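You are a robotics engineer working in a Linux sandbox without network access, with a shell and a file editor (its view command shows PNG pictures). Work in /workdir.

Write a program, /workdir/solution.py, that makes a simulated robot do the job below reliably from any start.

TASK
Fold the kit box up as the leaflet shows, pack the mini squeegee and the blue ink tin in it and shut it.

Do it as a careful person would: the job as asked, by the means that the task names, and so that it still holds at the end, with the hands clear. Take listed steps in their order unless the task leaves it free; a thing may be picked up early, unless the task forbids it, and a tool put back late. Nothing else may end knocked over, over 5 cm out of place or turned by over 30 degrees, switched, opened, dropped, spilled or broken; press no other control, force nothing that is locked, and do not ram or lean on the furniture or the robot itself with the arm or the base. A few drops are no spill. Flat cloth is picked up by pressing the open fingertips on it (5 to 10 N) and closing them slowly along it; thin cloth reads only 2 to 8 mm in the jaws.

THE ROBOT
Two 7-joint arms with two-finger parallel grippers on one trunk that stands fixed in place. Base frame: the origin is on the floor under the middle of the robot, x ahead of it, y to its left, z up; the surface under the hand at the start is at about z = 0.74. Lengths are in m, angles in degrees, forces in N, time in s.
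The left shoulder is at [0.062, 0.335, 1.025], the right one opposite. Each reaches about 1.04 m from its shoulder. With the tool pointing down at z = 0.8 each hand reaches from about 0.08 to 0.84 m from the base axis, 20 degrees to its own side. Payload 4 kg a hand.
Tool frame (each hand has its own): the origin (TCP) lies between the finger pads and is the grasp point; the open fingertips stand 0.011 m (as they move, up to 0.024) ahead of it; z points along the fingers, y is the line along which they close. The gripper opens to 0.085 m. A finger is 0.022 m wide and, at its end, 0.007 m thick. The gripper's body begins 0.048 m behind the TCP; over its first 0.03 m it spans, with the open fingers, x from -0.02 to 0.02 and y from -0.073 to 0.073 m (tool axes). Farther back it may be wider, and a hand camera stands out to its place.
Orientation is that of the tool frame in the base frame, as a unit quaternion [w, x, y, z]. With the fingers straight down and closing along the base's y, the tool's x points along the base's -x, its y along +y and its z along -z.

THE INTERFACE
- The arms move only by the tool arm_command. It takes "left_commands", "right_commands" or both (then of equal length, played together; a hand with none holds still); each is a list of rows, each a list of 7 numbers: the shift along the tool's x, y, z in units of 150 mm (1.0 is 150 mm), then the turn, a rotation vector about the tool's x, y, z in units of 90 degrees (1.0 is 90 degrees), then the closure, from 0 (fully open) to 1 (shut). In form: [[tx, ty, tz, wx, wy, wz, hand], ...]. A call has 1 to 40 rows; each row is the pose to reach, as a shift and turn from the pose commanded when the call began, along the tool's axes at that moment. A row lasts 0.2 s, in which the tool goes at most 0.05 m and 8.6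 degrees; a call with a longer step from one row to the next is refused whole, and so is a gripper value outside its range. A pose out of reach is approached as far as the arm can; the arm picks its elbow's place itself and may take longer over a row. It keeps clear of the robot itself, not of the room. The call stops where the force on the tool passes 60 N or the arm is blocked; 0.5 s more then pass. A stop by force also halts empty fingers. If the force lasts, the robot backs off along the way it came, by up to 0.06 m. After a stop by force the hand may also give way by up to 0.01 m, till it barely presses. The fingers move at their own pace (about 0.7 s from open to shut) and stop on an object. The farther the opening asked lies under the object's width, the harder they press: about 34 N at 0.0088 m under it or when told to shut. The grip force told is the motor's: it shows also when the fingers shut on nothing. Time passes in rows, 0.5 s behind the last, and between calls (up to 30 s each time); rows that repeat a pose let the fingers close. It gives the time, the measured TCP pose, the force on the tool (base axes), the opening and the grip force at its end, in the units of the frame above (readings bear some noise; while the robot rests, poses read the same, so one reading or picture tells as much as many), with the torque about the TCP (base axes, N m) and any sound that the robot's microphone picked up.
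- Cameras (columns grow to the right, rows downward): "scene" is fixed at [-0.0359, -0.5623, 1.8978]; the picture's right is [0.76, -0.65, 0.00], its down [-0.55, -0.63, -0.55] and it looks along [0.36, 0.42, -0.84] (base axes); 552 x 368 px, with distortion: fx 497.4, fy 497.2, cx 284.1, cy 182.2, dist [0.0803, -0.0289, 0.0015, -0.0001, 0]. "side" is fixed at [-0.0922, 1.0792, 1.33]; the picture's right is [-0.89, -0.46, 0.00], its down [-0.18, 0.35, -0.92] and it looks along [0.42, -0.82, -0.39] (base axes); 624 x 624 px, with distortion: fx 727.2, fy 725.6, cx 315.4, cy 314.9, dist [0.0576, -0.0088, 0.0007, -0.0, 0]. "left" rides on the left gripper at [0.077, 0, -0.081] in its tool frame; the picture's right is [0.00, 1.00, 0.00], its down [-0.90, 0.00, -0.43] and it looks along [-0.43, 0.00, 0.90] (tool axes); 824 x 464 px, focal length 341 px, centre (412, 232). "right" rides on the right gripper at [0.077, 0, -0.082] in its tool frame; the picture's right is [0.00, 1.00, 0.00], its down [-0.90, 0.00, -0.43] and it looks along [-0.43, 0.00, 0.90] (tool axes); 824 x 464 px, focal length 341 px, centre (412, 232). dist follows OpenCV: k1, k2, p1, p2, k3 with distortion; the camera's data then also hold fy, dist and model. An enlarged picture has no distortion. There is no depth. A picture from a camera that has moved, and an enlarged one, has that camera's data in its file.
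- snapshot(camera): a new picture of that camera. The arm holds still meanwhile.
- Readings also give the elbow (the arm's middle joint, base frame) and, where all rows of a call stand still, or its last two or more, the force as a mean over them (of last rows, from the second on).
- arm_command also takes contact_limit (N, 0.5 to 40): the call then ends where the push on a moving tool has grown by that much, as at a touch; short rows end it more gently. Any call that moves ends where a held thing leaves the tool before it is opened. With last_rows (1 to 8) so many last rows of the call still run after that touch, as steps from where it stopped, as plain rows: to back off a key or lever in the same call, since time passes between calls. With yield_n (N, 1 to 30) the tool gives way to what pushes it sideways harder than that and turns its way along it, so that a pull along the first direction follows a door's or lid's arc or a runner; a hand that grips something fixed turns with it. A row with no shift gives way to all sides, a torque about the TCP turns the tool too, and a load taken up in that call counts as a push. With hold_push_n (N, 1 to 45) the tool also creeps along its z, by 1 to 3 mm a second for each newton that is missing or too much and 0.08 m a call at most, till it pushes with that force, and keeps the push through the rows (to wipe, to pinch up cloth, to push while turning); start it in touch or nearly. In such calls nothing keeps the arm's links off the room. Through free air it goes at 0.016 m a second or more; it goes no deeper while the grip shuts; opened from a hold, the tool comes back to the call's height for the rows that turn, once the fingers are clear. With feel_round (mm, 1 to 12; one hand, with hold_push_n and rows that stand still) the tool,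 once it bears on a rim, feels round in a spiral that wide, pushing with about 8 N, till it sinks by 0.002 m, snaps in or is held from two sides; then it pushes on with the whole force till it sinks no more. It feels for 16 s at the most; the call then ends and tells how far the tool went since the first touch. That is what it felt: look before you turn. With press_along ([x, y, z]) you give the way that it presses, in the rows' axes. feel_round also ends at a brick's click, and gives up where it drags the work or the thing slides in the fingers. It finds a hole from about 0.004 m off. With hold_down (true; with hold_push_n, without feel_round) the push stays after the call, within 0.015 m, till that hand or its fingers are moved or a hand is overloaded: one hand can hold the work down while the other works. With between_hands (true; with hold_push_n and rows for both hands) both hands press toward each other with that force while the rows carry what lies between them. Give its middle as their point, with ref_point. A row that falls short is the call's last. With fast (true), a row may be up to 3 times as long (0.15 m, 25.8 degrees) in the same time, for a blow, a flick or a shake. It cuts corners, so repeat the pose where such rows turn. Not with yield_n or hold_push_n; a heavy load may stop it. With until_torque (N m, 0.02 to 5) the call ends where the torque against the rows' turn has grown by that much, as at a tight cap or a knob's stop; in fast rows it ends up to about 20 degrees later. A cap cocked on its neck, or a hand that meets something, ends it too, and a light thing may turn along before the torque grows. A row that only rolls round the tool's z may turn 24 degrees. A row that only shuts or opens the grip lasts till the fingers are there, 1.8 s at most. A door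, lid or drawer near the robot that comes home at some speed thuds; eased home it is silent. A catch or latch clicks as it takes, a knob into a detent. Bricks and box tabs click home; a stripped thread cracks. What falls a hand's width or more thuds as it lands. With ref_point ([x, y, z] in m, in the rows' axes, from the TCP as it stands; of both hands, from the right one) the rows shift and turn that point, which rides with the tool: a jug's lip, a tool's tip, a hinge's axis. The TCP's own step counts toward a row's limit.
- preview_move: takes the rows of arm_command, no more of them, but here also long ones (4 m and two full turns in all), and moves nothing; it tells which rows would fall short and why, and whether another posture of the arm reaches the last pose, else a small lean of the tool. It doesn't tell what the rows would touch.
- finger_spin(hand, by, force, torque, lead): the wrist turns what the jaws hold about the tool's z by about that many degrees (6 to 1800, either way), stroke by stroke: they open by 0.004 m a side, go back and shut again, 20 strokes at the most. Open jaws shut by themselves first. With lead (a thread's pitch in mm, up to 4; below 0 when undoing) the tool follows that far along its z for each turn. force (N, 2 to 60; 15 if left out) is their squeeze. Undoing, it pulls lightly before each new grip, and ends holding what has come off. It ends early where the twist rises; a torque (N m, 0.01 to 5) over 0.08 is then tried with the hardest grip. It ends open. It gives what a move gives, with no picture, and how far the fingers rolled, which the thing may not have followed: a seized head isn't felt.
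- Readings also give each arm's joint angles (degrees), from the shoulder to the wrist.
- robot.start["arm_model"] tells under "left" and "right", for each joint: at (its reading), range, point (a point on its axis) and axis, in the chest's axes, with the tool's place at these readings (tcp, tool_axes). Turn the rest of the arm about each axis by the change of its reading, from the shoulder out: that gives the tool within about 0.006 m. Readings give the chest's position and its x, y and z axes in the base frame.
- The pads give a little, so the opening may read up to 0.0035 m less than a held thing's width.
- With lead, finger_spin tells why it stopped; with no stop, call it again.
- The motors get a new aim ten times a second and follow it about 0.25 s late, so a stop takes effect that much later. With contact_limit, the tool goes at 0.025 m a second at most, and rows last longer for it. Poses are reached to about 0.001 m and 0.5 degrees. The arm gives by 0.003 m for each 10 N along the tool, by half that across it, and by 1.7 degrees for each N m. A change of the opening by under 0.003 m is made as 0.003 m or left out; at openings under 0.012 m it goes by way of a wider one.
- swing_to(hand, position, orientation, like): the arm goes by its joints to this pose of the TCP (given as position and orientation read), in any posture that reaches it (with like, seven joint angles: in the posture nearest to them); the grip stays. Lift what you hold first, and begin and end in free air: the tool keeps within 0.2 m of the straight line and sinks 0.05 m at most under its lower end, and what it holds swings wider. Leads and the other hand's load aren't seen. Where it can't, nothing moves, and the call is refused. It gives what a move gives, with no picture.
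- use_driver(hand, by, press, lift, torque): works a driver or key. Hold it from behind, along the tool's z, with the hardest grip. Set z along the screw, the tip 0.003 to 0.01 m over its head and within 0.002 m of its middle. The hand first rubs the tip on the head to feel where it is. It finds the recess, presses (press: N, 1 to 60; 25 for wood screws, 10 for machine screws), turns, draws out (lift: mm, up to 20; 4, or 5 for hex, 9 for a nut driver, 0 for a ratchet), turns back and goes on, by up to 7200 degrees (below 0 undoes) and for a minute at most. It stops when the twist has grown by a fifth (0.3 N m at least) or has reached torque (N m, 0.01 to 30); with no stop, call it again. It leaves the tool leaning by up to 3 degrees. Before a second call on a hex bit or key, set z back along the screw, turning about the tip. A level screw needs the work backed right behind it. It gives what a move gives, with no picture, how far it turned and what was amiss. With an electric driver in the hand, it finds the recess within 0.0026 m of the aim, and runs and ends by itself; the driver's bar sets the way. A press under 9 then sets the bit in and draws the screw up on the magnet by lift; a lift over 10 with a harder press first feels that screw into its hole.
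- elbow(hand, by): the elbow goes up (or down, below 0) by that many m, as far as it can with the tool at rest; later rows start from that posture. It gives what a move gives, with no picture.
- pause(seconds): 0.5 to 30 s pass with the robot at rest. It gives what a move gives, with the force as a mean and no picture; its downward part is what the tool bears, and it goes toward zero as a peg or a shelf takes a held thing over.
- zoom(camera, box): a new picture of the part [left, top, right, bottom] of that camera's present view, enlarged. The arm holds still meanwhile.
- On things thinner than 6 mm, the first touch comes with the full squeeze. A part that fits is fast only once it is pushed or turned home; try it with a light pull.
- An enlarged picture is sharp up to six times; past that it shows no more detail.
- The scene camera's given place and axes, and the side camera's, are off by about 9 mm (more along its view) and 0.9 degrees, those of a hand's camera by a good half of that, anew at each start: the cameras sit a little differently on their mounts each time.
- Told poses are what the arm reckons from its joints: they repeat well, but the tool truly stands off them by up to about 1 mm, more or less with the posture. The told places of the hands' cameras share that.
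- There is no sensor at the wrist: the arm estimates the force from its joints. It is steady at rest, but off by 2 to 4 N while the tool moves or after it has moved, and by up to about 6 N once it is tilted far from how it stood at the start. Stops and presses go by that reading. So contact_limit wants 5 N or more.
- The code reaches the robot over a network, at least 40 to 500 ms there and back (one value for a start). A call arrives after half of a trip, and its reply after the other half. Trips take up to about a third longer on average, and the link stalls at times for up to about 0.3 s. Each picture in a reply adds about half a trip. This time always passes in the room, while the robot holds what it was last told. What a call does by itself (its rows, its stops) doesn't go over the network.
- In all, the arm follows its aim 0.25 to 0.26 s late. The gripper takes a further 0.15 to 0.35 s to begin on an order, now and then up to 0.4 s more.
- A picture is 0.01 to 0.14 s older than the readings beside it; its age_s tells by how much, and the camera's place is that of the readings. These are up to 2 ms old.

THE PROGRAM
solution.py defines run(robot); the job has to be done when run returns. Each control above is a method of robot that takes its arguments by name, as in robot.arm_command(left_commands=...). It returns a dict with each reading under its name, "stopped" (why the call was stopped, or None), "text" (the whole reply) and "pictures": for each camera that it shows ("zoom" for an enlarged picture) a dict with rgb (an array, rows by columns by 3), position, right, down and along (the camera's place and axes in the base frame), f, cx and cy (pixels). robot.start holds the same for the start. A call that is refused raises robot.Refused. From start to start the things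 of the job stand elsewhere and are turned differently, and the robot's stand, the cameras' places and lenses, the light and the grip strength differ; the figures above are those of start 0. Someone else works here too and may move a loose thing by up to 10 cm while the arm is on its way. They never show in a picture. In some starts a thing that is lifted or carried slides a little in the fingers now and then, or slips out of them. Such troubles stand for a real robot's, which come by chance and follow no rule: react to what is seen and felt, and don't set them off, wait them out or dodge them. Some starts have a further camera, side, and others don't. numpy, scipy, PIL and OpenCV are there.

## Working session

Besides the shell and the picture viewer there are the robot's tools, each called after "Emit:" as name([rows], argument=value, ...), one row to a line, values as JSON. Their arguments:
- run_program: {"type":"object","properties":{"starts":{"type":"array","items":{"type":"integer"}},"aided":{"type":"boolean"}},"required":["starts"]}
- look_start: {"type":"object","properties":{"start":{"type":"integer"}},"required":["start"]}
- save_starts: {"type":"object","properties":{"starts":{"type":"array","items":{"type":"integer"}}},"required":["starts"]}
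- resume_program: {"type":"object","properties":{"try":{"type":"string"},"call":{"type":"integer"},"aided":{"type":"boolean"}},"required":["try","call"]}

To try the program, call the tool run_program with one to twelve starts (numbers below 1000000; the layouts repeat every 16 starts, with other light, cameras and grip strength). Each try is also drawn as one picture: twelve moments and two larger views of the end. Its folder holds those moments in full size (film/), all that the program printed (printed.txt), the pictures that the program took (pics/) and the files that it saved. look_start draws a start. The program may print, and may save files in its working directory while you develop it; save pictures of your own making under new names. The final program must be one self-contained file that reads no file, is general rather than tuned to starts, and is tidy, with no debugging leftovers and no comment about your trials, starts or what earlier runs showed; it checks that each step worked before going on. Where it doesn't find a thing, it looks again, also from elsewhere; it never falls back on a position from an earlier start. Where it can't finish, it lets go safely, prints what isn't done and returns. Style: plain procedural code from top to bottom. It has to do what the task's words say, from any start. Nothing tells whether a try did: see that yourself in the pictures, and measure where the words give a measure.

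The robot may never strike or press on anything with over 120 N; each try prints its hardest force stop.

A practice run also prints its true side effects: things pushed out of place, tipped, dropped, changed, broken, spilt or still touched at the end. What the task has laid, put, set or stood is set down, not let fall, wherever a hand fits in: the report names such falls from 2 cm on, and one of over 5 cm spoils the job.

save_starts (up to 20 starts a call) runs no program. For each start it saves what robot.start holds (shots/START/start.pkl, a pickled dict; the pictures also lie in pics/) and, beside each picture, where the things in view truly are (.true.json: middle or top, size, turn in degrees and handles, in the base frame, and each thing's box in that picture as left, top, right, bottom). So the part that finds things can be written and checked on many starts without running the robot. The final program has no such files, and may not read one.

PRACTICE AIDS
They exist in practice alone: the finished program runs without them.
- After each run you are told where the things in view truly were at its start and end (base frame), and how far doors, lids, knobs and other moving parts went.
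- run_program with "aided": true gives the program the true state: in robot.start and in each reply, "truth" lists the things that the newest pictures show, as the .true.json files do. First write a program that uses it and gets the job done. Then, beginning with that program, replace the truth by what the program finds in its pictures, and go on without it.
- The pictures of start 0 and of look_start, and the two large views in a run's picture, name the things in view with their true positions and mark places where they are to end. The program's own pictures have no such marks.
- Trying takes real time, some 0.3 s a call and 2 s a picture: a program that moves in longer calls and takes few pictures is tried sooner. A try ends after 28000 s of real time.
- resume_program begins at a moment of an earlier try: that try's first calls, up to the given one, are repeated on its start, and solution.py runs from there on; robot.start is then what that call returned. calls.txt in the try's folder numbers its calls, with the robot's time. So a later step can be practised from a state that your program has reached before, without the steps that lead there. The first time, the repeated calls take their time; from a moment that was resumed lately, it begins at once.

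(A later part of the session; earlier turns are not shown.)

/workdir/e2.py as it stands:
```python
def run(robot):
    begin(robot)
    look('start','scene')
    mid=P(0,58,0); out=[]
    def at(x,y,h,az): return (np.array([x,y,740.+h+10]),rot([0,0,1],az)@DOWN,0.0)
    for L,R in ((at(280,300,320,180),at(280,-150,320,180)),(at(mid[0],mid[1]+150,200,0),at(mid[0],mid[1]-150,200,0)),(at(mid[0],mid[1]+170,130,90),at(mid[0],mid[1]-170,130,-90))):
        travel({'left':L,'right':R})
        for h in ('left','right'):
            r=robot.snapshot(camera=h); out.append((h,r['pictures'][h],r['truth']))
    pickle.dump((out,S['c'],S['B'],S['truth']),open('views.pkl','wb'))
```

```bash
cd /workdir && cat src/p5_fold.py src/p6_shut.py
```

```text
# ---------------------------------------------------------------- folding

def over_front():
    return pose((0, -170, 130), aim(-90), 85)


def over_back():
    return pose((0, 170, 130), aim(90), 85)


def over_lid():
    return pose((0, 320, 140), aim(90), 85)


def hold(hand, point, axes, width, push=40, finger=(0, 0), depth=0):
    """Press the box down at a point; the other hand's camera watches where it ends up."""
    def at(rise):
        return pose(np.array(point) + rise * UP, axes, width, finger, depth)
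    for _ in range(3):
        travel({hand: at(130 - point[2])})
        locate(other(hand))
        travel({hand: at(18)})
        touch(hand, at(-8))
        if abs(tool(hand)[0][2] - at(0)[0][2]) < 9:
            press_down(hand, push)
            locate(other(hand))
            if np.linalg.norm(tool(hand)[0] - at(0)[0]) < 16:
                return
    raise GiveUp('no hold on the card')


def lift_edge(hand, crease, out, length, axes, first=24):
    """Raise a flat panel to about 70 degrees.

    One finger presses on the cut edge and drags it up by friction; the bent panel then stays
    a little off the table, so the fingertip can get under it and sweep it up.
    """
    def at(distance, height):
        return pose((*(np.array(crease) + np.array(out) * distance), height), axes, 70, out)

    def distance_now():
        return (fingertip(hand, 70, out)[:2] - crease) @ out

    travel({hand: at(length + 5, 18)})
    touch(hand, at(length + 5, -6), 6, 2)
    floor = fingertip(hand, 70, out)[2] - 0.3
    move({hand: [at(length + 3, floor), at(length - 6.5, floor)]}, 4)
    edge = distance_now() - length
    lag = np.clip((6.5 + edge) * 9 / max(force(hand)[:2] @ out, 1), 6, 11)
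    move({hand: [at(edge + (length - lag) * cos(a), floor + length * sin(a)) for a in np.linspace(0, first, 7)]}, 7)
    edge = np.clip(distance_now() - length * cos(first), edge - 1.5, edge)
    under = [at(length + 3, floor + length * sin(first - 4)), at(length + 5, floor + 1), at(edge + length - 5, floor + 1)]
    sweep = [at(edge + (length - np.interp(a, [10, 40], [5, 3])) * cos(a), floor + length * sin(a) - 5)
             for a in range(10, 71, 5)]
    move({hand: under + sweep}, 7)


def overbend(hand, name, crease, out, length, radius, peak, dwell):
    """Bend a side panel far past upright and keep it there, so that it springs back upright."""
    axes = aim(90, 4 * out[0])

    def at(angle, gap=0):
        distance = radius * cos(angle) + 1.5 * sin(angle)
        height = 1.5 + (radius + gap) * sin(angle) - 1.5 * cos(angle) + 0.6 * gap
        return pose((*(np.array(crease) + np.array(out) * distance), height), axes, 70, out)

    def angle_now():
        point = fingertip(hand, 70, out)
        distance, height = (point[:2] - crease) @ out, point[2] - 1.5
        return np.degrees(np.arctan2(height, distance) + np.arcsin(1.5 / np.hypot(distance, height)))

    if S.box.get(name, 0) < 35:
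        lift_edge(hand, crease, out, length, axes)
    else:
        travel({hand: at(S.box[name] - 25)})
        move({hand: [at(a) for a in np.arange(S.box[name] - 20, 90, 8)] + [at(90)]}, 7)
    asked = peak + 4
    move({hand: [at(a) for a in np.linspace(90, asked, 10)]}, 7)
    for _ in range(3):
        if angle_now() > peak - 2 or force(hand)[2] > 24:
            break
        asked += min(10, 1.8 * (peak - angle_now()))
        move({hand: [at(asked)]}, 3)
    wait(dwell)
    move({hand: [at(a, 4) for a in np.linspace(peak, 80, 6)] + [at(55, 10)]}, 15)


def raise_sides():
    travel({S.front: over_front(), S.rear: over_back()})
    for s in (-1, 1):
        hold(S.front, (-22 * s, -48, 3), aim(-90, 0, -40), 42)
        for attempt in range(4):
            overbend(S.rear, ('side', s), (86.4 * s, 30), (s, 0), 58.3, 44, 151 + 2 * attempt, 14)
            travel({S.rear: over_back()})
            locate(S.rear, {('side', s): 89, ('ear', s, 1): -38, ('ear', s, -1): -38})
            if 80 < S.box['side', s] < 105:
                break
        else:
            raise GiveUp('a side does not stay up')


def sweep_ear(hand, s, t):
    """Push an ear round its upright crease with the shut fingers, well past square, and wait."""
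    def at(angle, height=10, gap=0):
        normal, along = np.array([s * cos(angle), t * sin(angle)]), np.array([-s * sin(angle), t * cos(angle)])
        half = max(abs(normal) @ [12.5, 7.5], abs(normal) @ [6.5, 11])
        point = np.array([87 * s, 68.3 * t]) + 48 * along + (half + 1.5 + gap) * normal
        lean = (12 * s * np.clip(1.5 * cos(angle), -1, 1), t * np.interp(angle, [-20, 90], [3, 10]))
        return pose((*point, height), aim(90 * t, *lean))

    start = min(S.box['ear', s, t], -10) - 24
    travel({hand: at(start, 18, 8)}, 100)
    move({hand: [at(a) for a in np.linspace(start, 150, 21)]}, 10)
    wait(10)
    move({hand: [at(a) for a in np.linspace(150, 70, 8)] + [at(70, 100)]}, 15)


def fold_ears():
    for hand, t, viewpoint in ((S.rear, 1, over_back), (S.front, -1, over_front)):
        if hand == S.front:
            travel({hand: over_front()})
            hold(S.rear, (0, 35, 3), aim(180, 0, 35), 0, 35)
        todo = (1, -1)
        for _ in range(3):
            for s in todo:
                sweep_ear(hand, s, t)
            travel({hand: viewpoint()})
            locate(hand, {('ear', s, t): 86 for s in todo})
            todo = [s for s in todo if S.box['ear', s, t] < 45]
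            if not todo:
                break
        else:
            raise GiveUp('an ear does not stay in')


def inner_wall_point(front, inner, distance, behind=0):
    """A point of the inner wall, with the front wall and the inner wall at these slopes."""
    top = (front + inner) / 2
    v = 71.6 + 58.3 * cos(front) + 6.7 * cos(top) + distance * cos(inner) + behind * sin(inner)
    w = 1.5 + 58.3 * sin(front) + 6.7 * sin(top) + distance * sin(inner) - behind * cos(inner)
    return np.array([0, -v, w])


def raise_front():
    """Lift the inner wall, pinch it and carry it up, so that the front wall follows."""
    hand, out = S.front, (0, -1)
    for _ in range(4):
        lift_edge(hand, (0, -133.3), out, 59.5, aim(0, 0, -4), 36)
        move({hand: [pose((0, -133.3 - d, w), aim(0, 0, -4), 70, out) for d, w in ((10, 48), (3, 42))]}, 7)
        for width in (70, 55, 40, 25, 12):
            move({hand: [pose(inner_wall_point(0, 90, 36, 1.5), aim(0), width, out)] * 2})
        move({hand: [pose(inner_wall_point(0, 90, 36), aim(0))] * 5})
        if opening(hand) > 1.2:
            move({hand: [pose(inner_wall_point(a, 90, 36), aim(0)) for a in range(5, 91, 5)]}, 10)
            wait(5)
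            move({hand: [pose(inner_wall_point(a, 90, 36), aim(0)) for a in range(85, 59, -5)]}, 10)
        move({hand: [shifted(hand, 0, 60)]})
        move({hand: [shifted(hand, 45)]})
        travel({hand: pose((0, -190, 170), aim(0), 85)}, 160)
        locate(hand, {'front': 48, 'top': 8, 'inner': 20})
        if S.box['front'] > 25:
            return
    raise GiveUp('the front wall does not come up')


def roll_inner_wall():
    """Push the inner wall over and down, and press its tabs home. True if they clicked.

    The tabs drag on the floor of the box; rocking the shut jaws walks them up to their slots.
    """
    hand = S.front

    def at(point, lean, width, depth=0):
        return pose(point, aim(0, 0, -lean), width, (0, 1), depth)

    def pinch(inner, lean, extra=0):
        reach = np.interp(lean, [-12, 0, 25], [37, 32, 30])
        v = -64.9 + reach * sin(inner - 90) - 1.5 * cos(inner - 90)
        w = 59.8 + reach * cos(inner - 90) + 1.5 * sin(inner - 90)
        width = (v + 73.1) / cos(lean) if lean > 0 else (v + 73.1) * cos(lean) - (60 - w) * sin(lean)
        return at((0, v, w), lean, width + extra)

    def squeeze(inner, lean):
        return (*pinch(inner, lean)[:2], 0)

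    travel({hand: at((0, -150, 95), 30, 85, 6.5)})
    move({hand: [at(inner_wall_point(front, inner, 30, 1.5), 30, 85, np.interp(inner, [140, 170], [6.5, 0]))
                 for front, inner in ((50, 75), (62, 95), (72, 115), (80, 135), (85, 155), (88, 170), (89, 180))]}, 7)
    move({hand: [pinch(180, 30, extra) for extra in (35, 30, 25, 20, 15, 10, 5, 0, 0, 0)]}, 7)
    move({hand: [pinch(inner, lean) for inner, lean in ((190, 29), (200, 25), (210, 20), (220, 13), (230, 4),
                                                        (238, -5), (245, -12)) for _ in range(2)]}, 4, 3)
    move({hand: [squeeze(255, -12)] * 3})
    S.clicks = 0
    for _ in range(3):
        move({hand: [squeeze(270, lean) for lean in (3, 3, -12, -12, 3, 3, -12, -12, 3, 3, 0)]}, 4, 3)
        for _ in range(8):
            move({hand: [shifted(hand, -3)]})
            if force(hand)[2] > 27:
                break
        move({hand: [squeeze(270, 0)]}, 6)
        if S.clicks > 1 or opening(hand) < 5:
            break
    move({hand: [shifted(hand, 0, 34)] * 2})
    move({hand: [shifted(hand, 70)]})
    return S.clicks > 0


def fold_front():
    raise_front()
    for _ in range(3):
        locked = roll_inner_wall()
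        travel({S.front: over_front()})
        if locked:
            S.box.update({'front': 90, 'top': 90, 'inner': 90})
            locate(S.front)
            return
        locate(S.front, {'front': 70, 'top': 70, 'inner': 80})
    raise GiveUp('the tabs of the inner wall do not click into their slots')


def raise_wings():
    travel({S.rear: over_lid()})
    for s in (-1, 1):
        hold(S.front, (-22 * s, 158, 3), aim(-90, 0, -28), 42)
        for attempt in range(4):
            overbend(S.rear, ('wing', s), (82 * s, 218), (s, 0), 49, 38, 163 + attempt, 10)
            travel({S.rear: over_lid()})
            locate(S.rear, {('wing', s): 99})
            if 92 < S.box['wing', s] < 120:
                break
        else:
            raise GiveUp('a wing of the lid does not stay up')


def raise_flap():
    """Fold the flap only just past square: its spring is what keeps the lid shut."""
    hold(S.front, (0, 30, 3), aim(-90, 0, -15), 42)
    for _ in range(4):
        def at(distance, height):
            return pose((0, 262.6 + distance, height), aim(0, 0, 4), 70, (0, 1))
        lift_edge(S.rear, (0, 262.6), (0, 1), 49.4, aim(0, 0, 4))
        move({S.rear: [at(8, 40), at(-2, 38), at(-8, 38)]}, 7)
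        wait(3)
        move({S.rear: [at(1, 40), at(20, 40), at(45, 40), at(45, 80)]}, 15)
        travel({S.rear: over_lid()})
        locate(S.rear, {'flap': 58})
        if S.box['flap'] > 40:
            return
    raise GiveUp('the flap of the lid does not stay up')


# ---------------------------------------------------------------- packing and shutting

def lies_well(name):
    """Whether an item lies inside the box, clear of where the wings and the flap come down."""
    item = S.items[name]
    u, v, _ = to_box(np.r_[item[:2], TABLE])
    slant = item[2] - S.box['yaw']
    half_u, half_v = (26, 26) if name == TIN else (45 * abs(cos(slant)) + 21 * abs(sin(slant)),
                                                   45 * abs(sin(slant)) + 21 * abs(cos(slant)))
    return abs(u) + half_u < 74 and (5 if name == SQUEEGEE else -56) < v - half_v and v + half_v < 60


def look_into_box():
    travel({'right': over_front() if S.front == 'right' else over_back()})
    locate('right')


def pack(name, v, azimuth):
    for _ in range(5):
        pick_up(name, 75)
        set_down = put_down(name, to_base([0, v, 0])[:2], S.box['yaw'] + azimuth, 3, 75)
        look_into_box()
        if set_down and lies_well(name):
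            return
    raise GiveUp(f'the {name} does not come to lie in the box')


def pack_items():
    stand_by('left')
    look_into_box()
    pack(SQUEEGEE, 31, 0)
    pack(TIN, -24, 90)


def lid_point(back, lid, distance, behind=1.5):
    """A point of the lid, with the back wall and the lid bent by these angles."""
    slope = back + lid
    return np.array([0, 71.6 + 58 * cos(back) + distance * cos(slope) + behind * sin(slope),
                     1.5 + 58 * sin(back) + distance * sin(slope) - behind * cos(slope)])


def lid_pose(point, lean=4, width=85, depth=0, back=0):
    return pose(point, aim(0, 0, lean), width, (0, 1), depth, back)


def lift_lid():
    """Drag the lid's end up by friction, then lay the finger under it."""
    hand = S.rear
    travel({hand: lid_pose((0, 312, 24))}, 200 if S.box.get('lid') else 130)
    move({hand: [lid_pose((0, 262.6 + 50 * cos(a), 50 * sin(a) - 15)) for a in range(45, 86, 10)]
          + [lid_pose((0, 266, 30)), lid_pose((0, 266, 8))]}, 7)
    touch(hand, lid_pose((0, 266, -10)), 14, 2)
    floor = fingertip(hand, 85, (0, 1))[2] - 0.3
    move({hand: [lid_pose((0, 266, floor)), lid_pose((0, 256, floor))]}, 4)
    edge = fingertip(hand, 85, (0, 1))[1] - 264.1
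    lag = np.clip((8.1 + edge) * 9 / max(force(hand)[1], 1), 6, 11)
    move({hand: [lid_pose((0, 129.6 + edge + (134.5 - lag) * cos(a), floor + 134.5 * sin(a))) for a in range(0, 25, 3)]}, 8)
    move({hand: [lid_pose(lid_point(back, lid, distance), lean, back=up) for back, lid, distance, lean, up in
                 ((1, 25, 128, 18, 2), (2, 26, 128, 32, 3), (4, 27, 128, 46, 6), (5, 27, 129, 58, 10))]}, 6, 6)
    move({hand: [lid_pose(lid_point(back, 27, distance), 60) for back, distance in ((7, 118), (12, 110))]}, 6, 6)
    S.box.update({'back': 18, 'lid': 27})


def swing_lid():
    """One finger pushes the lid over while the other passes the flap and tucks it in."""
    hand, width = S.rear, 62

    def tuck(back, lid, flap):
        slope = back + lid + flap
        point = lid_point(back, lid, 133, 0) + [0, 28 * cos(slope) + 1.5 * sin(slope), 28 * sin(slope) - 1.5 * cos(slope)]
        lean = 180 - back - lid - np.degrees(np.arcsin((28 * sin(flap) - 1.5 * cos(flap) + 1.5) / width))
        return pose(point, aim(0, 0, lean), width, (0, -1))

    backs = np.linspace(S.box['back'], 90, 9)
    lids = np.maximum(np.interp(backs, [25, 45, 90], [27, 31, 57]), min(S.box['lid'], 57))
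    move({hand: [lid_pose(lid_point(back, lid, 109), 60) for back, lid in zip(backs, lids)]}, 8)
    move({hand: [lid_pose(lid_point(90, 57, 93), 50, narrower) for narrower in (85, 80, 74, 68, width, width)]}, 8)
    move({hand: [lid_pose(lid_point(90, 57, 93), 16, width)]})
    for stage in (((90, 57, 55), (88, 59, 70), (86, 61, 85)), ((84, 63, 100), (84, 63, 118)),
                  ((85, 69, 120), (86, 76, 120), (86, 80, 118))):
        move({hand: [tuck(*angles) for angles in stage]}, 5, 4)
    hinge = lid_point(88, 78, 0)
    distance = (fingertip(hand, width, (0, 1)) - hinge) @ (lid_point(88, 78, 1) - hinge)
    move({hand: [lid_pose(lid_point(88, 78, distance), lean, width + wider)
                 for lean, wider in ((-7, 5), (0, 10), (25, 10))]}, 5, 5)
    move({hand: [lid_pose(lid_point(90, lid, distance - 6.5), 20, width + 10, 6.5) for lid in (78, 82, 86, 89, 91.5)]}, 3)
    wait(12)
    move({hand: [shifted(hand, 10)]}, 3)
    move({hand: [shifted(hand, 190)]}, 20)


def inspect_lid():
    """From the side, with both hands off the box, find how the back wall, lid and flap stand."""
    travel({S.rear: pose((-130, 20, 230), aim(180, -10), 85)}, 250)
    travel({S.front: pose((0, -260, 130), aim(-90), 85)})
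    wait(5)
    view = look(S.rear)
    kind = np.where(kinds(view) > 0, 1, -1.0 * (view['light'] > 42))
    stances = [{'back': 90, 'lid': 90, 'flap': 88}] + [
        {'back': back, 'lid': lid, 'flap': flap}
        for back in range(0, 91, 10) for lid in range(0, 81, 10) for flap in (-20, 20, 60)]
    S.box.update(max(stances, key=lambda stance: kind[silhouette(view, {**S.box, **stance}) > 0].sum()))
    locate(S.rear)


def shut_lid():
    travel({S.front: over_front(), S.rear: over_back()})
    for _ in range(4):
        hold(S.front, (58, -68, 60), aim(0, 0, -72), 0, 35, (0, -1), 6.5)
        if S.box.get('back', 0) + S.box.get('lid', 0) < 30:
            lift_lid()
        else:
            travel({S.rear: lid_pose(lid_point(S.box['back'], S.box['lid'], 109) + [0, 110, 0], 60)}, 250)
        swing_lid()
        inspect_lid()
        if S.box['back'] + S.box['lid'] > 174:
            return
    raise GiveUp('the lid does not stay shut')


def clear_hands():
    """Set down what is still held, let go of the card and take both hands up and away."""
    if S.load:
        touch('right', shifted('right', TABLE + 18 - S.aim['right'][0][2]), 6, 4)
        move({'right': [shifted('right', 0, ITEMS[S.load][1] + 12)]})
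    for hand in HANDS:
        if hand not in S.pressing and opening(hand) < 20:
            move({hand: [shifted(hand, 0, 25)]})
        stand_by(hand)


def prepare():
    survey()
    S.front, S.rear = ('right', 'left') if S.box['mirror'] > 0 else ('left', 'right')
    goal = work_place()
    make_room(slide_way(goal))
    slide_blank(goal)


STEPS = (('finding the things and making room', prepare), ('raising the sides', raise_sides),
         ('folding the ears in', fold_ears), ('locking the front wall', fold_front),
         ('raising the wings', raise_wings), ('raising the flap', raise_flap),
         ('packing the squeegee and the tin', pack_items), ('shutting the lid', shut_lid))


def run(robot):
    S.robot, S.reply, S.clicks, S.load, S.edge = robot, robot.start, 0, None, 0
    S.aim = {hand: (*tool(hand), 85) for hand in HANDS}
    S.mounts = {hand: np.zeros(6) for hand in HANDS}
    S.pressing, S.card, S.items = set(), {}, {}
    for number, (_, step) in enumerate(STEPS):
        try:
            step()
        except (GiveUp, robot.Refused) as trouble:
            print(f'Stopped: {trouble}. Not done:', '; '.join(what for what, _ in STEPS[number:]) + '.')
            break
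    else:
        print('The box is folded, packed and shut.')
    try:
        clear_hands()
    except (GiveUp, robot.Refused) as trouble:
        print(f'The hands could not be taken fully away: {trouble}.')
```

```bash
cd /workdir && cat src/dev.py && cat build.py exp2.py tmp/e2.py && ls runs/044_start6 && cat runs/044_start6/moves.txt | sed -n 1,80p | cut -c1-260
```

```text
# ================================================================ development only
import pickle, zlib, base64, sys, traceback
np.set_printoptions(suppress=True, precision=1, linewidth=220)
_LOG = open('log.txt', 'w'); _CALLS = open('moves.txt', 'w'); _T = {}; _SEEN = {}; _N = [0]; _V = []
def log(*a): print('%3d t=%.0f' % (_N[0], S.reply['t']), *a, file=_LOG, flush=True)
class _Robot:
    def __init__(s, r): s.r = r; s.start = r.start; s.Refused = r.Refused
    def __getattr__(s, name):
        def call(**kw):
            r = getattr(s.r, name)(**kw); _N[0] += 1
            if r.get('truth') is not None and name in ('snapshot', 'zoom'):
                x = r['truth']; _T.clear(); _T.update({y['name']: y for y in (x['things'] if isinstance(x, dict) else x)})
                _V.append((_N[0], kw['camera']))
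            if name == 'elbow': print(_N[0], r['t'], 'elbow', kw['hand'], '[0]', np.round(r[kw['hand'] + '_joint angles']).astype(int), file=_CALLS, flush=True)
            if name == 'arm_command':
                f = sys._getframe(1); who = []
                while f and len(who) < 6: who.append('%s:%d' % (f.f_code.co_name, f.f_lineno)); f = f.f_back
                who = ' '.join(w for w in who if w.split(':')[0] not in ('move', 'run', '_run', '<module>', 'go', 'prepare', '_run_code'))[:44]
                ex = [l.replace('out of reach, approached as far as the arm can','OOR')[:150] for l in r['text'].split('\n') if l and not l.startswith(('t:', 'left_', 'right_', 'chest', 'left joints allow', 'right joints allow', 'stops so far')) and 'by as much as was asked' not in l and 'left the tool' not in l]
                if ex: log('>>', who, ex)
                for h in HANDS:
                    if h + '_commands' in kw:
                        p = 1000 * np.array(r[h + '_position']); ok = hasattr(S, 'box')
                        print(_N[0], r['t'], who, h, to_box(p) if ok else p, box_axes(S.box).T @ r[h + '_contact_force'] if ok else '', round(1000 * r[h + '_gripper_width'], 1), np.round(r[h + '_joint angles']).astype(int), (r['stopped'] or '')[-0:50], file=_CALLS, flush=True)
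            return r
        return call
def _true_name(n):
    lr = lambda s: 'left' if s * S.box['mirror'] < 0 else 'right'
    if isinstance(n, str): return 'kit box ' + dict(front='front wall', top='wall top', inner='inner wall', back='back wall', lid='lid', flap='lid flap', base='')[n]
    return 'kit box ' + {'side': '%s side' % lr(n[1]), 'wing': '%s lid wing' % lr(n[1]), 'ear': '%s %s ear' % (lr(n[1]), 'back' if n[-1] > 0 else 'front')}[n[0]]
def _short(n): return n if isinstance(n, str) else n[0][0] + ''.join('+' if k > 0 else '-' for k in n[1:])
def compare(tag):
    out = []
    piv = {'': (0, 0), ' left side': (-86.4, 0), ' right side': (86.4, 0), ' front wall': (0, -71.6), ' back wall': (0, 71.6)}
    if abs(_T.get('kit box back wall', {}).get('now', 9)) < 2:
        piv[' lid'] = (0, 129.6)
        if abs(_T.get('kit box lid', {}).get('now', 9)) < 2: piv.update({' lid flap': (0, 262.6), ' left lid wing': (-82, 196.3), ' right lid wing': (82, 196.3)})
    A = [(np.array(_T['kit box' + n]['pivot' if n else 'centre'][:2]) * 1000, q) for n, q in piv.items() if 'kit box' + n in _T]
    if len(A) >= 3:
        Q = np.array([q for _, q in A], float); A = np.array([a for a, _ in A]); a = A - A.mean(0); q = Q - Q.mean(0)
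        yaw = np.degrees(np.arctan2((q[:, 0] * a[:, 1] - q[:, 1] * a[:, 0]).sum(), (q * a).sum())); c = A.mean(0) - turn(UP, yaw)[:2, :2] @ Q.mean(0)
        out.append('err %.1f %.1f %.1f' % (S.box['x'] - c[0], S.box['y'] - c[1], (S.box['yaw'] - yaw + 90) % 180 - 90))
    for n in PANELS:
        t = _T.get(_true_name(n), {}).get('now'); e = S.box.get(n, 0); old = _SEEN.get(n, (0, 0))
        if abs(e - old[0]) > 2.5 or t is not None and abs(t - old[1]) > 2.5:
            out.append('%s=%.0f/%s' % (_short(n), e, '?' if t is None else '%.0f' % t)); _SEEN[n] = (e, old[1] if t is None else t)
    log(tag, '(%.1f %.1f %.1f)' % (S.box['x'], S.box['y'], S.box['yaw']), *out)
def _state(): return {k: (np.uint8(np.clip(v, 0, 255)) if k in ('room', 'clearance') else v) for k, v in vars(S).items() if k not in ('robot', 'reply')}
_locate, _sight, _survey, _look, _run = locate, sight, survey, look, run
_PICS = []; _EXP = [None]
def look(hand):
    v = _look(hand); _PICS.append((_N[0], hand, pickle.dumps((getattr(S, 'box', None), S.mounts, S.card)), dict(_T), _EXP[0]))
    pickle.dump(_PICS, open('looks.pkl', 'wb')); return v
def locate(hand, expected=None):
    _EXP[0] = expected; v = _locate(hand, expected); _EXP[0] = None; compare('%-12s %s' % (sys._getframe(1).f_code.co_name, '%d/%d' % agreement([v], S.box))); return v
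def sight(name, views, around, span, floor=0):
    r = _sight(name, views, around, span, floor); t = _T.get(name)
    log('sight', name[-3:], sys._getframe(1).f_code.co_name, r, '' if t is None or r is None else 'err %s z=%.0f tilt=%s' % (np.r_[r[:2] - 1000 * np.array(t['centre'][:2]), (name != TIN) * ((r[2] - t['yaw'] + 90) % 180 - 90)], 1000 * t['centre'][2] - 740, t.get('tilt')))
    return r
def survey():
    _survey(); compare('survey'); log('edge', S.edge, 'work', work_place()['x'], 'mirror', S.box['mirror'], S.mounts)
    cv2.imwrite('map.png', np.hstack([np.uint8(np.clip(m * 2, 0, 255))[::-1, ::-1] for m in (S.room, S.clearance)]))
def _wrap(k, step):
    def go():
        if k < FIRST or k > LAST: return
        if k == FIRST and STATE:
            vars(S).update(pickle.loads(zlib.decompress(base64.b64decode(STATE)))); S.room = S.room.astype(float); S.clearance = S.clearance.astype(float)
        pickle.dump((_N[0], _state()), open('state%d.pkl' % k, 'wb')); log('STEP', k, step.__name__)
        step()
        pickle.dump((_N[0], _state()), open('state%d.pkl' % (k + 1), 'wb'))
    return go
STEPS = tuple((w, _wrap(k, s)) for k, (w, s) in enumerate(STEPS))
def run(robot):
    _N[0] = CALL0
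    try: _run(_Robot(robot))
    except Exception: traceback.print_exc(file=sys.stdout); raise
    log('END clicks', S.clicks)
def film(names, shots):
    """pictures after each move made inside the named functions"""
    global move
    inner = move
    def move(*a, **k):
        r = inner(*a, **k); f = sys._getframe(1); who = f.f_code.co_name
        if who in names:
            for c in shots:
                c = getattr(S, c, c)
                if c in HANDS: p = S.robot.snapshot(camera=c)['pictures'][c]
                else:
                    cam = S.robot.start['pictures'].get(c) or _CAMS[c]; d = np.c_[cam['right'], cam['down'], cam['along']].T @ (to_base(np.array(_FOCUS[:3], float)) / 1000 - cam['position'])
                    x, y, h = cam['cx'] + cam['f'] * d[0] / d[2], cam['cy'] + cam['f'] * d[1] / d[2], cam['f'] * _FOCUS[3] / 1000 / d[2]
                    p = S.robot.zoom(camera=c, box=[int(max(0, x - h)), int(max(0, y - .8 * h)), int(x + h), int(y + .8 * h)])['pictures']['zoom']
                cv2.imwrite('f_%s_%03d_%s%d.png' % (c, _N[0], who, f.f_lineno), p['rgb'][..., ::-1])
            log(who, f.f_lineno, *['%s=%.0f' % (_short(n), _T[_true_name(n)]['now']) for n in PANELS if 'now' in _T.get(_true_name(n), {}) and n in _WATCH])
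        return r
"""build.py [final | LAST | RUN START FIRST LAST]"""
import sys,glob,pickle,zlib,base64
code=''.join(open(f).read() for f in sorted(glob.glob('src/p[0-9]_*.py')))
a=sys.argv[1:]
if a!=['final']:
    first,last,state,call=0,99,'',0
    if len(a)==1: last=int(a[0])
    if len(a)==4:
        first,last=int(a[2]),int(a[3]); d='runs/%03d_start%s'%(int(a[0]),a[1])
        call,st=pickle.load(open(f'{d}/state{first}.pkl','rb')); state=base64.b64encode(zlib.compress(pickle.dumps(st),9)).decode(); print('resume',d[5:],'call',call)
    code+=open('src/dev.py').read()+f'FIRST, LAST, CALL0 = {first}, {last}, {call}\nSTATE = "{state}"\n'
open('solution.py','w').write(code); compile(code,'solution.py','exec')
import os
if os.environ.get('X'): open('solution.py','a').write(open(os.environ['X']).read())
"""exp2.py RUN START CALL FILE [final box keys]: experiment go() from the state at that call"""
import sys,glob,pickle,zlib,base64,os
run,start,call,f=sys.argv[1:5]; call=int(call); d='runs/%03d_start%s'%(int(run),start)
sts=[pickle.load(open(g,'rb')) for g in sorted(glob.glob(d+'/state*.pkl'))]; st=[s for c,s in sts if c<=call][-1]
L=[x for x in pickle.load(open(d+'/looks.pkl','rb')) if x[0]>call]
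if L: st['box'],st['mounts'],st['card']=pickle.loads(L[0][2])
st.pop('aim')
import json
cams={}
for c in ('scene','side'):
    if os.path.exists(f'{d}/pics/000_{c}.json'): j=json.load(open(f'{d}/pics/000_{c}.json')); cams[c]={k:j[k] for k in ('position','right','down','along','f','cx','cy')}
code=''.join(open(g).read() for g in sorted(glob.glob('src/p[0-9]_*.py')))+open('src/dev.py').read()
code+=f'FIRST, LAST, CALL0, STATE = 0, 99, {call}, "{base64.b64encode(zlib.compress(pickle.dumps(st),9)).decode()}"\n_CAMS={cams}\n'+'''
_FOCUS=(0,-65,35,110); _WATCH=('front','top','inner'); _CAM='side'
def peek(tag, cam=None, hand=None):
    c = cam or _CAM
    if c in HANDS: p = S.robot.snapshot(camera=c)['pictures'][c]
    else:
        k = _CAMS[c]; d = np.c_[k['right'], k['down'], k['along']].T @ (to_base(np.array(_FOCUS[:3], float)) / 1000 - k['position'])
        x, y, h = k['cx'] + k['f'] * d[0] / d[2], k['cy'] + k['f'] * d[1] / d[2], k['f'] * _FOCUS[3] / 1000 / d[2]
        p = S.robot.zoom(camera=c, box=[int(max(0, x - h)), int(max(0, y - .8 * h)), int(x + h), int(y + .8 * h)])['pictures']['zoom']
    h = hand or S.front; b = _T.get('kit box') or _T.get('kit box inside')
    log('%-10s' % tag, *['%s=%.0f' % (_short(n), _T[_true_name(n)]['now']) for n in _WATCH if 'now' in _T.get(_true_name(n), {})], 'w=%.1f/%.0fN' % (opening(h), S.reply[h + '_gripper_force']), force(h), 'clicks', S.clicks,
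        '' if b is None else 'box %s %s' % (to_box(1000 * np.array(b['centre'])), b.get('yaw')))
'''+open(f).read()+'''
def _go():
    vars(S).update(pickle.loads(zlib.decompress(base64.b64decode(STATE)))); S.room = S.room.astype(float); S.clearance = S.clearance.astype(float)
    for h in HANDS: S.aim[h] = (*tool(h), 0 if opening(h) < 3 else min(85, opening(h)))
    go()
STEPS = (('experiment', _go),)
def clear_hands(): pass
'''
open('solution.py','w').write(code); compile(code,'s','exec'); print(d[5:],call)
def drop(name, u, v, lean_u, lean_v):
    w = ITEMS[name][1]
    pick_up(name, 75)
    axes = aim(0, lean_u, lean_v); position = to_base([u, v, 20]) - tip_length(w) * axes[:, 2]
    move({'right': way_over('right', (position + [0, 0, 70], axes, w - 10), 85)}, 25, 6)
    touch('right', (position, axes, w - 10), 8); S.load = None
    move({'right': [shifted('right', 0, w + 8)]}); move({'right': [shifted('right', 110)]})
    S.items[name] = np.r_[to_base([u, v, 0])[:2], 0]
    look_into_box()
def go():
    S.pressing = set(); S.load = None
    S.items[SQUEEGEE] = np.array([492.7, -303.5, 174.3])
    drop(SQUEEGEE, 30, -38, 0, 25)
    pack(SQUEEGEE, 31, 0)
    drop(TIN, -54, -32, 10, 25)
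    pack(TIN, -24, 90)
calls.txt
film
film.png
log.txt
looks.pkl
moves.txt
pics
printed.txt
solution.py
296 676.4 travel:307 pick_up:762 drop:1337 _go:1355 right [  8.5 312.8 115.7] [ 0.2 -0.6  0.8] 57.3 [ 15  31  17 105 -12  46   2] 
298 680.2 travel:307 draw_clear:746 pick_up:771 drop:1 right [  6.2 319.1  82.9] [-0.1 -0.7  1.1] 0.0 [ -2  34  -6 107   6  40  82] 
299 683.5 touch:253 draw_clear:747 pick_up:771 drop:13 right [  6.2 319.4  40. ] [ 0.4 -1.   0.7] 0.0 [ -1  39  -5 109   7  33  81] stopped in row 13 (right hand): the force on the t
300 687.1 draw_clear:749 pick_up:771 drop:1337 _go:135 right [  5.5 364.1  39.8] [-1.4 -2.5  8. ] 0.0 [ -9  39  -7 108   7  33  87] 
301 688.5 draw_clear:750 pick_up:771 drop:1337 _go:135 right [  5.  365.6 125.7] [-0.1 -0.5 -0.5] 0.0 [-10  30  -9 104   6  47  88] 
302 691.9 travel:307 pick_up:762 drop:1337 _go:1355 right [  4.3 356.9 153.7] [-0.5 -0.3  1.2] 68.1 [  9  27  16 103 -10  52   5] 
303 692.7 travel:307 pick_up:762 drop:1337 _go:1355 right [  4.1 356.8 114.9] [-0.6 -0.7 -0.6] 68.1 [  8  30  15 106 -11  45   6] 
305 694.7 travel:307 pick_up:774 drop:1337 _go:1355 right [  5.  354.   46.5] [-0.8 -0.   0. ] 68.1 [  6  38  13 108 -14  35   7] 
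306 696.5 touch:253 pick_up:775 drop:1337 _go:1355 right [  4.9 353.4  25.1] [-0.5  0.3  1.1] 68.1 [  6  41  12 109 -14  32   8] 
307 698.0 pick_up:776 drop:1337 _go:1355 right [  5.  353.4  25.5] [-0.3  0.1  1.7] 42.2 [  6  41  12 109 -14  32   8] 
308 699.6 pick_up:778 drop:1337 _go:1355 right [  5.2 353.9 100.3] [ 0.1 -0.2 -0.2] 42.2 [  8  32  14 106 -11  43   5] 
309 704.6 drop:1339 _go:1355 right [ 30.9 -28.9 109.4] [-0.8  0.4  0.3] 42.2 [ 25  41  -5  92 -31  40  -3] 
310 709.3 touch:253 drop:1340 _go:1355 right [ 32.  -28.5  59.4] [-1.1  0.6  0.6] 42.2 [ 23  46  -8  94 -32  33   1] stopped in row 20 (right hand): the force on the t
311 710.5 drop:1341 _go:1355 right [ 31.9 -28.7  59.5] [-1.1 -0.1  0. ] 50.0 [ 23  46  -8  93 -32  34   1] 
312 711.7 drop:1341 _go:1355 right [ 31.8 -30.  170.1] [-0.7  0.5 -0.6] 50.0 [ 26  36  -3  88 -28  48  -9] 
313 715.2 travel:307 look_into_box:1076 drop:1343 _go: right [  3.9 142.5 157.8] [-1.1 -0.8  1.2] 84.7 [ 41  31  28  98 -20  56 -81] 
314 716.5 travel:307 look_into_box:1076 drop:1343 _go: right [ -0.3 169.6 141.4] [-0.9 -0.7  0.8] 84.7 [ 43  32  32 100 -20  54 -91] 
316 720.3 travel:307 pick_up:762 pack:1082 _go:1355 right [ 28.2 -34.9 118.6] [-0.1 -0.4  0.4] 55.9 [ 46  46   9  72  -7  63 -36] 
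318 723.6 travel:307 draw_clear:746 pick_up:771 pack:1 right [ 26.7 -32.4  83.5] [-0.9 -0.7  0.3] 0.0 [37 49 -8 74  8 58 24] 
319 726.8 touch:253 draw_clear:747 pick_up:771 pack:10 right [ 26.8 -32.   43. ] [-1.3  0.2  1. ] 0.0 [37 52 -8 76  8 53 23] stopped in row 13 (right hand): the force on the t
320 730.4 draw_clear:749 pick_up:771 pack:1082 _go:135 right [10.7  8.3 42.8] [-0.7 -2.4  9.5] 0.0 [33 48 -8 86  8 46 26] 
321 731.8 draw_clear:750 pick_up:771 pack:1082 _go:135 right [ 10.   10.7 126.9] [-0.6 -1.3 -0.1] 0.0 [ 32  41 -10  82   7  58  26] 
322 734.7 travel:307 pick_up:762 pack:1082 _go:1355 right [ 12.2   2.6 118.6] [-1.3 -0.4  0.9] 68.4 [ 42  42   6  81  -5  57 -32] 
324 736.8 travel:307 pick_up:774 pack:1082 _go:1355 right [13.1  1.5 50. ] [-1.6 -0.4  1. ] 68.4 [ 42  48   6  84  -6  48 -30] 
325 738.6 touch:253 pick_up:775 pack:1082 _go:1355 right [12.4  1.9 28.2] [-1.4 -0.4  1.1] 68.4 [ 42  50   5  85  -6  46 -30] 
326 740.0 pick_up:776 pack:1082 _go:1355 right [12.7  1.7 28.6] [-0.8 -0.   2. ] 42.2 [ 42  49   5  85  -6  46 -30] 
327 741.5 pick_up:778 pack:1082 _go:1355 right [ 12.5   1.8 103.6] [-0.2 -0.4 -0.6] 42.2 [ 42  43   6  82  -5  55 -31] 
328 742.1 put_down:791 pack:1083 _go:1355 right [ 12.4   2.  103.5] [-0.2 -0.3 -0.7] 32.6 [ 42  43   6  82  -5  55 -31] stopped in row 1 (right hand): the held thing left
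329 743.4 put_down:802 pack:1083 _go:1355 right [ 12.3   2.  103.4] [-0.3 -0.4 -0.6] 54.4 [ 42  43   6  82  -5  55 -31] 
330 744.4 put_down:803 pack:1083 _go:1355 right [ 11.9   2.1 135.3] [-0.1  0.2  0.7] 54.4 [ 42  40   6  80  -5  60 -31] 
332 748.0 travel:307 look_into_box:1076 pack:1084 _go: right [  0.2 170.1 139.3] [-0.6 -0.8  1. ] 85.1 [ 42  32  30 100 -19  53 -91] 
334 752.0 travel:307 pick_up:762 pack:1082 _go:1355 right [ 14.9 -10.2 118.3] [ 0.3 -0.7  1.1] 60.3 [ 42  43   5  79  -4  58 -32] 
336 754.4 travel:307 pick_up:774 pack:1082 _go:1355 right [13.3 -9.1 50.6] [-0.9 -0.   1. ] 60.3 [ 42  48   4  83  -4  49 -32] 
337 756.4 touch:253 pick_up:775 pack:1082 _go:1355 right [13.5 -9.5 35.3] [-1.4 -0.1  1.2] 60.3 [ 42  49   4  84  -4  47 -32] stopped in row 6 (right hand): the force on the to
338 757.2 pick_up:781 pack:1082 _go:1355 right [13.5 -9.8 35.8] [-0.5 -0.3  1.5] 60.3 [ 42  49   4  83  -4  47 -32] 
339 758.4 pick_up:782 pack:1082 _go:1355 right [ 13.   -9.8 125.5] [-0.4 -0.4 -1.1] 60.3 [ 42  42   5  79  -3  59 -33] 
340 760.2 travel:307 pick_up:762 pack:1082 _go:1355 right [ 12.7  -9.1 118.7] [-1.5 -0.6  0.8] 60.3 [ 42  43   4  79  -3  58 -32] 
342 762.3 travel:307 pick_up:774 pack:1082 _go:1355 right [12.3 -9.9 50.5] [-1.  -0.4  1.2] 60.3 [ 42  48   4  82  -3  50 -32] 
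343 764.3 touch:253 pick_up:775 pack:1082 _go:1355 right [ 12.5 -10.1  36.1] [-0.4 -0.1  2.4] 60.3 [ 42  49   4  83  -4  47 -32] stopped in row 6 (right hand): the force on the to
344 765.1 pick_up:781 pack:1082 _go:1355 right [ 12.6 -10.   36.1] [-0.4 -0.4  2.4] 60.3 [ 42  49   4  83  -4  47 -32] 
345 766.3 pick_up:782 pack:1082 _go:1355 right [ 13.1 -10.3 126.1] [-0.3  0.5 -0.6] 60.3 [ 42  42   4  79  -3  59 -32] 
346 767.9 travel:307 pick_up:762 pack:1082 _go:1355 right [ 13.8 -10.2 118.7] [-1.6  0.1  1.2] 60.3 [ 42  43   4  79  -3  59 -33] 
348 769.9 travel:307 pick_up:774 pack:1082 _go:1355 right [14.1 -9.5 50.5] [-1.2 -1.3  1.1] 60.3 [ 42  48   4  82  -4  50 -33] 
349 771.9 touch:253 pick_up:775 pack:1082 _go:1355 right [14.2 -9.9 35.6] [-0.1 -0.6  1.7] 60.3 [ 41  50   4  83  -4  47 -32] stopped in row 6 (right hand): the force on the to
350 772.8 pick_up:781 pack:1082 _go:1355 right [ 14.1 -10.   35.8] [-0.5 -0.6  1.2] 60.3 [ 42  50   4  83  -4  48 -32] 
351 774.0 pick_up:782 pack:1082 _go:1355 right [ 13.6 -10.  125.6] [-1.2 -0.3  0.7] 60.3 [ 42  42   4  79  -3  59 -33] 
352 775.7 travel:307 pick_up:762 pack:1082 _go:1355 right [ 12.6 -10.  118.4] [-0.3 -0.8  0.4] 60.3 [ 42  43   4  79  -3  58 -33] 
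354 777.8 travel:307 pick_up:774 pack:1082 _go:1355 right [ 12.7 -10.5  50.1] [-0.5 -0.8  0.5] 60.3 [ 42  48   4  82  -3  50 -33] 
355 779.7 touch:253 pick_up:775 pack:1082 _go:1355 right [ 13.1 -10.2  35.8] [-0.8  0.7  1.6] 60.3 [ 42  50   3  83  -3  48 -33] stopped in row 6 (right hand): the force on the to
356 780.6 pick_up:781 pack:1082 _go:1355 right [ 12.9 -10.1  35.6] [-1.1  0.6  1.5] 60.3 [ 42  50   3  83  -3  48 -32] 
357 781.8 pick_up:782 pack:1082 _go:1355 right [ 12.5 -10.1 126. ] [-0.6 -0.8  0. ] 60.3 [ 42  42   4  79  -3  59 -33] 
358 783.6 travel:307 pick_up:762 pack:1082 _go:1355 right [ 12.8 -10.5 118.3] [-0.4 -0.2  0.6] 60.3 [ 42  43   4  79  -3  58 -33] 
360 785.6 travel:307 pick_up:774 pack:1082 _go:1355 right [13.1 -9.7 49.7] [-1.  -1.   0.6] 60.3 [ 41  48   3  83  -3  49 -33] 
361 787.6 touch:253 pick_up:775 pack:1082 _go:1355 right [ 12.7 -10.6  35.6] [-0.6 -0.   1.3] 60.3 [ 41  50   3  83  -3  47 -33] stopped in row 6 (right hand): the force on the to
362 788.5 pick_up:781 pack:1082 _go:1355 right [ 12.7 -10.7  35.6] [-0.6 -0.2  0.5] 60.3 [ 41  49   3  83  -3  47 -32] 
363 789.7 pick_up:782 pack:1082 _go:1355 right [ 13.  -10.8 125.3] [-1.1 -0.4  0.1] 60.3 [ 41  42   3  79  -3  59 -33] 
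364 791.4 travel:307 pick_up:762 pack:1082 _go:1355 right [ 14.  -10.7 118.2] [-1.   0.4 -0.2] 60.3 [ 42  43   3  79  -2  58 -33] 
366 793.4 travel:307 pick_up:774 pack:1082 _go:1355 right [ 13.6 -10.9  49.9] [-0.4 -0.1  0.9] 60.3 [ 41  48   3  82  -3  50 -33] 
367 795.4 touch:253 pick_up:775 pack:1082 _go:1355 right [ 14.1 -11.2  35.7] [-0.7  0.6  1.2] 57.7 [ 41  50   3  83  -3  48 -33] stopped in row 6 (right hand): the force on the to
368 796.4 pick_up:781 pack:1082 _go:1355 right [ 13.  -10.9  35.7] [-0.4 -0.4 -0.3] 57.7 [ 41  50   3  83  -3  48 -33] 
369 797.6 pick_up:782 pack:1082 _go:1355 right [ 12.8 -10.9 126. ] [-0.1 -0.9  0.1] 57.7 [ 42  42   3  79  -2  60 -34] 
370 799.4 travel:307 pick_up:762 pack:1082 _go:1355 right [ 11.5 -11.1 117.7] [-0.4 -0.1  0.8] 57.7 [ 42  43   3  80  -2  58 -34] 
372 801.6 travel:307 pick_up:774 pack:1082 _go:1355 right [ 12.1 -11.2  50.6] [-0.3 -0.7  0.7] 57.7 [ 42  48   3  83  -3  49 -34] 
373 803.6 touch:253 pick_up:775 pack:1082 _go:1355 right [ 12.7 -12.2  35.8] [-0.6 -0.2  2.1] 57.7 [ 42  49   3  83  -3  47 -34] stopped in row 6 (right hand): the force on the to
374 804.6 pick_up:781 pack:1082 _go:1355 right [ 12.6 -12.1  35.8] [-0.4 -0.3  2.6] 57.7 [ 42  49   3  83  -3  47 -34] 
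375 805.8 pick_up:782 pack:1082 _go:1355 right [ 11.8 -11.8 125.3] [-0.5 -0.7 -0.4] 57.7 [ 42  42   3  79  -2  59 -35] 
376 807.4 travel:307 pick_up:762 pack:1082 _go:1355 right [ 13.  -11.6 117.7] [-0.8 -0.5  0.8] 57.7 [ 42  43   3  79  -2  59 -34] 
378 809.4 travel:307 pick_up:774 pack:1082 _go:1355 right [ 12.1 -11.5  49.5] [-2.  -0.1  1.3] 57.7 [ 42  48   3  82  -2  50 -34] 
379 811.4 touch:253 pick_up:775 pack:1082 _go:1355 right [ 12.5 -11.8  35.8] [-1.4 -0.2  0.8] 57.7 [ 41  49   2  83  -2  47 -33] stopped in row 6 (right hand): the force on the to
380 812.2 pick_up:781 pack:1082 _go:1355 right [ 11.4 -11.4  35.9] [-0.9 -0.8  0.5] 57.7 [ 41  50   3  83  -2  48 -33] 
381 813.5 pick_up:782 pack:1082 _go:1355 right [ 12.4 -11.6 126.4] [-0.8 -0.1 -0.3] 57.7 [ 42  42   3  79  -2  60 -34] 
382 815.2 travel:307 pick_up:762 pack:1082 _go:1355 right [ 12.4 -12.2 118.7] [-0.1 -1.4 -0.1] 57.7 [ 42  43   3  79  -2  59 -34] 
384 817.3 travel:307 pick_up:774 pack:1082 _go:1355 right [ 12.4 -10.5  49.7] [-0.7 -0.5  1.7] 57.7 [ 41  48   3  82  -2  50 -34] 
385 819.3 touch:253 pick_up:775 pack:1082 _go:1355 right [ 13.3 -11.6  35.3] [-0.7  0.1  0.2] 57.7 [ 41  50   2  83  -2  47 -33] stopped in row 6 (right hand): the force on the to
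386 820.9 pick_up:781 pack:1082 _go:1355 right [ 12.7 -10.6  35.3] [-0.9 -0.7  1.1] 57.7 [ 41  50   2  82  -2  48 -33] 
387 822.1 pick_up:782 pack:1082 _go:1355 right [ 12.8 -11.1 125.1] [ 0.2 -0.6 -0.6] 57.7 [ 41  42   3  78  -2  60 -34] 
388 823.7 travel:307 pick_up:762 pack:1082 _go:1355 right [ 12.2 -11.7 117.7] [-0.4 -0.4  0.3] 57.7 [ 42  43   3  79  -2  59 -35] 
390 825.7 travel:307 pick_up:774 pack:1082 _go:1355 right [ 11.4 -11.5  49.7] [-0.2 -0.5  0.4] 57.7 [ 42  48   2  82  -2  50 -34] 
391 827.6 touch:253 pick_up:775 pack:1082 _go:1355 right [ 11.7 -11.7  35.9] [-0.7 -0.1  1.4] 57.7 [ 41  50   2  83  -2  48 -34] stopped in row 6 (right hand): the force on the to
392 828.4 pick_up:781 pack:1082 _go:1355 right [ 11.7 -11.7  36. ] [-0.5 -0.2  1.1] 57.7 [ 41  50   2  83  -2  48 -34] 
```

```bash
cd /workdir && cat runs/044_start6/log.txt | cut -c1-200 | head -40; cat runs/044_start6/printed.txt; ls runs/044_start6/pics | head -40; ls runs/044_start6/film; cat mont.py
```

```text
297 t=676 sight gee pick_up [ 491.1 -303.2  173.7] err [-0.9  0.8  0.7] z=8 tilt=0
304 t=693 sight gee pick_up [ 491.7 -345.2  172.1] err [-1.3  0.8  0.1] z=8 tilt=0
315 t=716 look_into_box 112/0 (471.9 12.1 2.8) err 0.2 0.8 -0.1 front=88/90 top=90/91 inner=90/88 flap=60/57 s-=91/90 w-=99/98 e--=85/? e-+=88/94 s+=91/90 w+=101/100 e+-=84/? e++=84/87
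317 t=720 sight gee pick_up [500.   52.1   2.3] err [-2.   1.1  0.3] z=11 tilt=0
323 t=735 sight gee pick_up [484.8  10.2   3.8] err [-2.2  0.2 -0.2] z=11 tilt=0
331 t=744 sight gee put_down [486.1  22.1   4.4] err [0.1 1.1 0.4] z=11 tilt=0
333 t=748 look_into_box 105/0 (471.3 11.7 2.8) err -0.3 0.4 -0.2
335 t=752 sight gee pick_up [484.   21.6   4.6] err [-2.   0.6  0.6] z=11 tilt=0
341 t=760 sight gee pick_up [483.9  22.4   4.8] err [-2.1  0.4  0.8] z=11 tilt=0
347 t=768 sight gee pick_up [484.1  22.3   4.2] err [-1.9  0.3  0.2] z=11 tilt=0
353 t=776 sight gee pick_up [484.   22.4   4.5] err [-2.   0.4  0.5] z=11 tilt=0
359 t=784 sight gee pick_up [484.2  22.9   4.7] err [-1.8 -0.1  0.7] z=11 tilt=0
365 t=791 sight gee pick_up [483.7  23.6   4.6] err [-2.3  0.6  0.6] z=11 tilt=0
371 t=799 sight gee pick_up [483.7  24.1   3.8] err [-2.3  1.1 -0.2] z=11 tilt=0
377 t=807 sight gee pick_up [483.4  24.1   4.5] err [-2.6  0.1  0.5] z=11 tilt=0
383 t=815 sight gee pick_up [483.8  23.9   4.3] err [-2.2 -0.1  0.3] z=11 tilt=0
389 t=824 sight gee pick_up [483.5  24.3   4.5] err [-2.5  0.3 -0.5] z=11 tilt=0
393 t=830 END clicks 2
Stopped: the mini squeegee does not stay in the jaws. Not done: experiment.
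344_right.json
344_right.png
346_right.json
346_right.png
353_right.json
353_right.png
365_right.json
365_right.png
367_right.json
367_right.png
373_right.json
373_right.png
381_right.json
381_right.png
384_right.json
384_right.png
386_right.json
386_right.png
392_right.json
392_right.png
398_right.json
398_right.png
404_right.json
404_right.png
410_right.json
410_right.png
417_right.json
417_right.png
423_right.json
423_right.png
429_right.json
429_right.png
435_right.json
435_right.png
441_right.json
441_right.png
00_675s.png
01_675s.png
02_710s.png
03_710s.png
04_748s.png
05_748s.png
06_788s.png
07_788s.png
08_830s.png
09_830s.png
10_830s.png
11_830s.png
import sys,glob,cv2,numpy as np
run=sorted(glob.glob('runs/%03d_*'%int(sys.argv[1])))[0]
pat=sys.argv[2] if len(sys.argv)>2 else 'zoom'
cols=int(sys.argv[3]) if len(sys.argv)>3 else 3
fs=[f for f in sorted(glob.glob(run+'/pics/*.png')) if any(p in f.split('/')[-1] for p in pat.split(',')) and not f.split('/')[-1].startswith('000')] if pat!='film' else sorted(glob.glob(run+'/film/*.png'))
if len(sys.argv)>4: fs=eval('fs['+sys.argv[4]+']')
W=1500//cols; ims=[]
for f in fs:
    im=cv2.imread(f); H=int(W*im.shape[0]/im.shape[1]); im=cv2.resize(im,(W,H),interpolation=cv2.INTER_AREA)
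    cv2.putText(im,f.split('/')[-1][:-4],(3,14),0,0.5,(0,255,255),1); ims.append(im)
rows=[]
for i in range(0,len(ims),cols):
    r=ims[i:i+cols]; H=max(x.shape[0] for x in r)
    r=[np.vstack([x,np.zeros((H-x.shape[0],W,3),np.uint8)]) for x in r]+[np.zeros((H,W,3),np.uint8)]*(cols-len(r))
    rows.append(np.hstack(r))
cv2.imwrite('tmp/a.png',np.vstack(rows)); print(len(fs))
```

```bash
cd /workdir && python3 - <<'E'
import cv2,numpy as np
d='runs/044_start6/'
ims=[cv2.imread(d+'pics/%s_right.png'%k) for k in (373,386)]
ims2=[cv2.imread(d+'film/'+k) for k in ('06_788s.png','07_788s.png')]
ims2=[cv2.resize(i,(824,int(824*i.shape[0]/i.shape[1]))) for i in ims2]
H=max(i.shape[0] for i in ims2); ims2=[np.vstack([i,np.zeros((H-i.shape[0],824,3),np.uint8)]) for i in ims2]
cv2.imwrite('tmp/a.png',np.vstack([np.hstack(ims),np.hstack(ims2)]))
E
```

```text
(no output)
```

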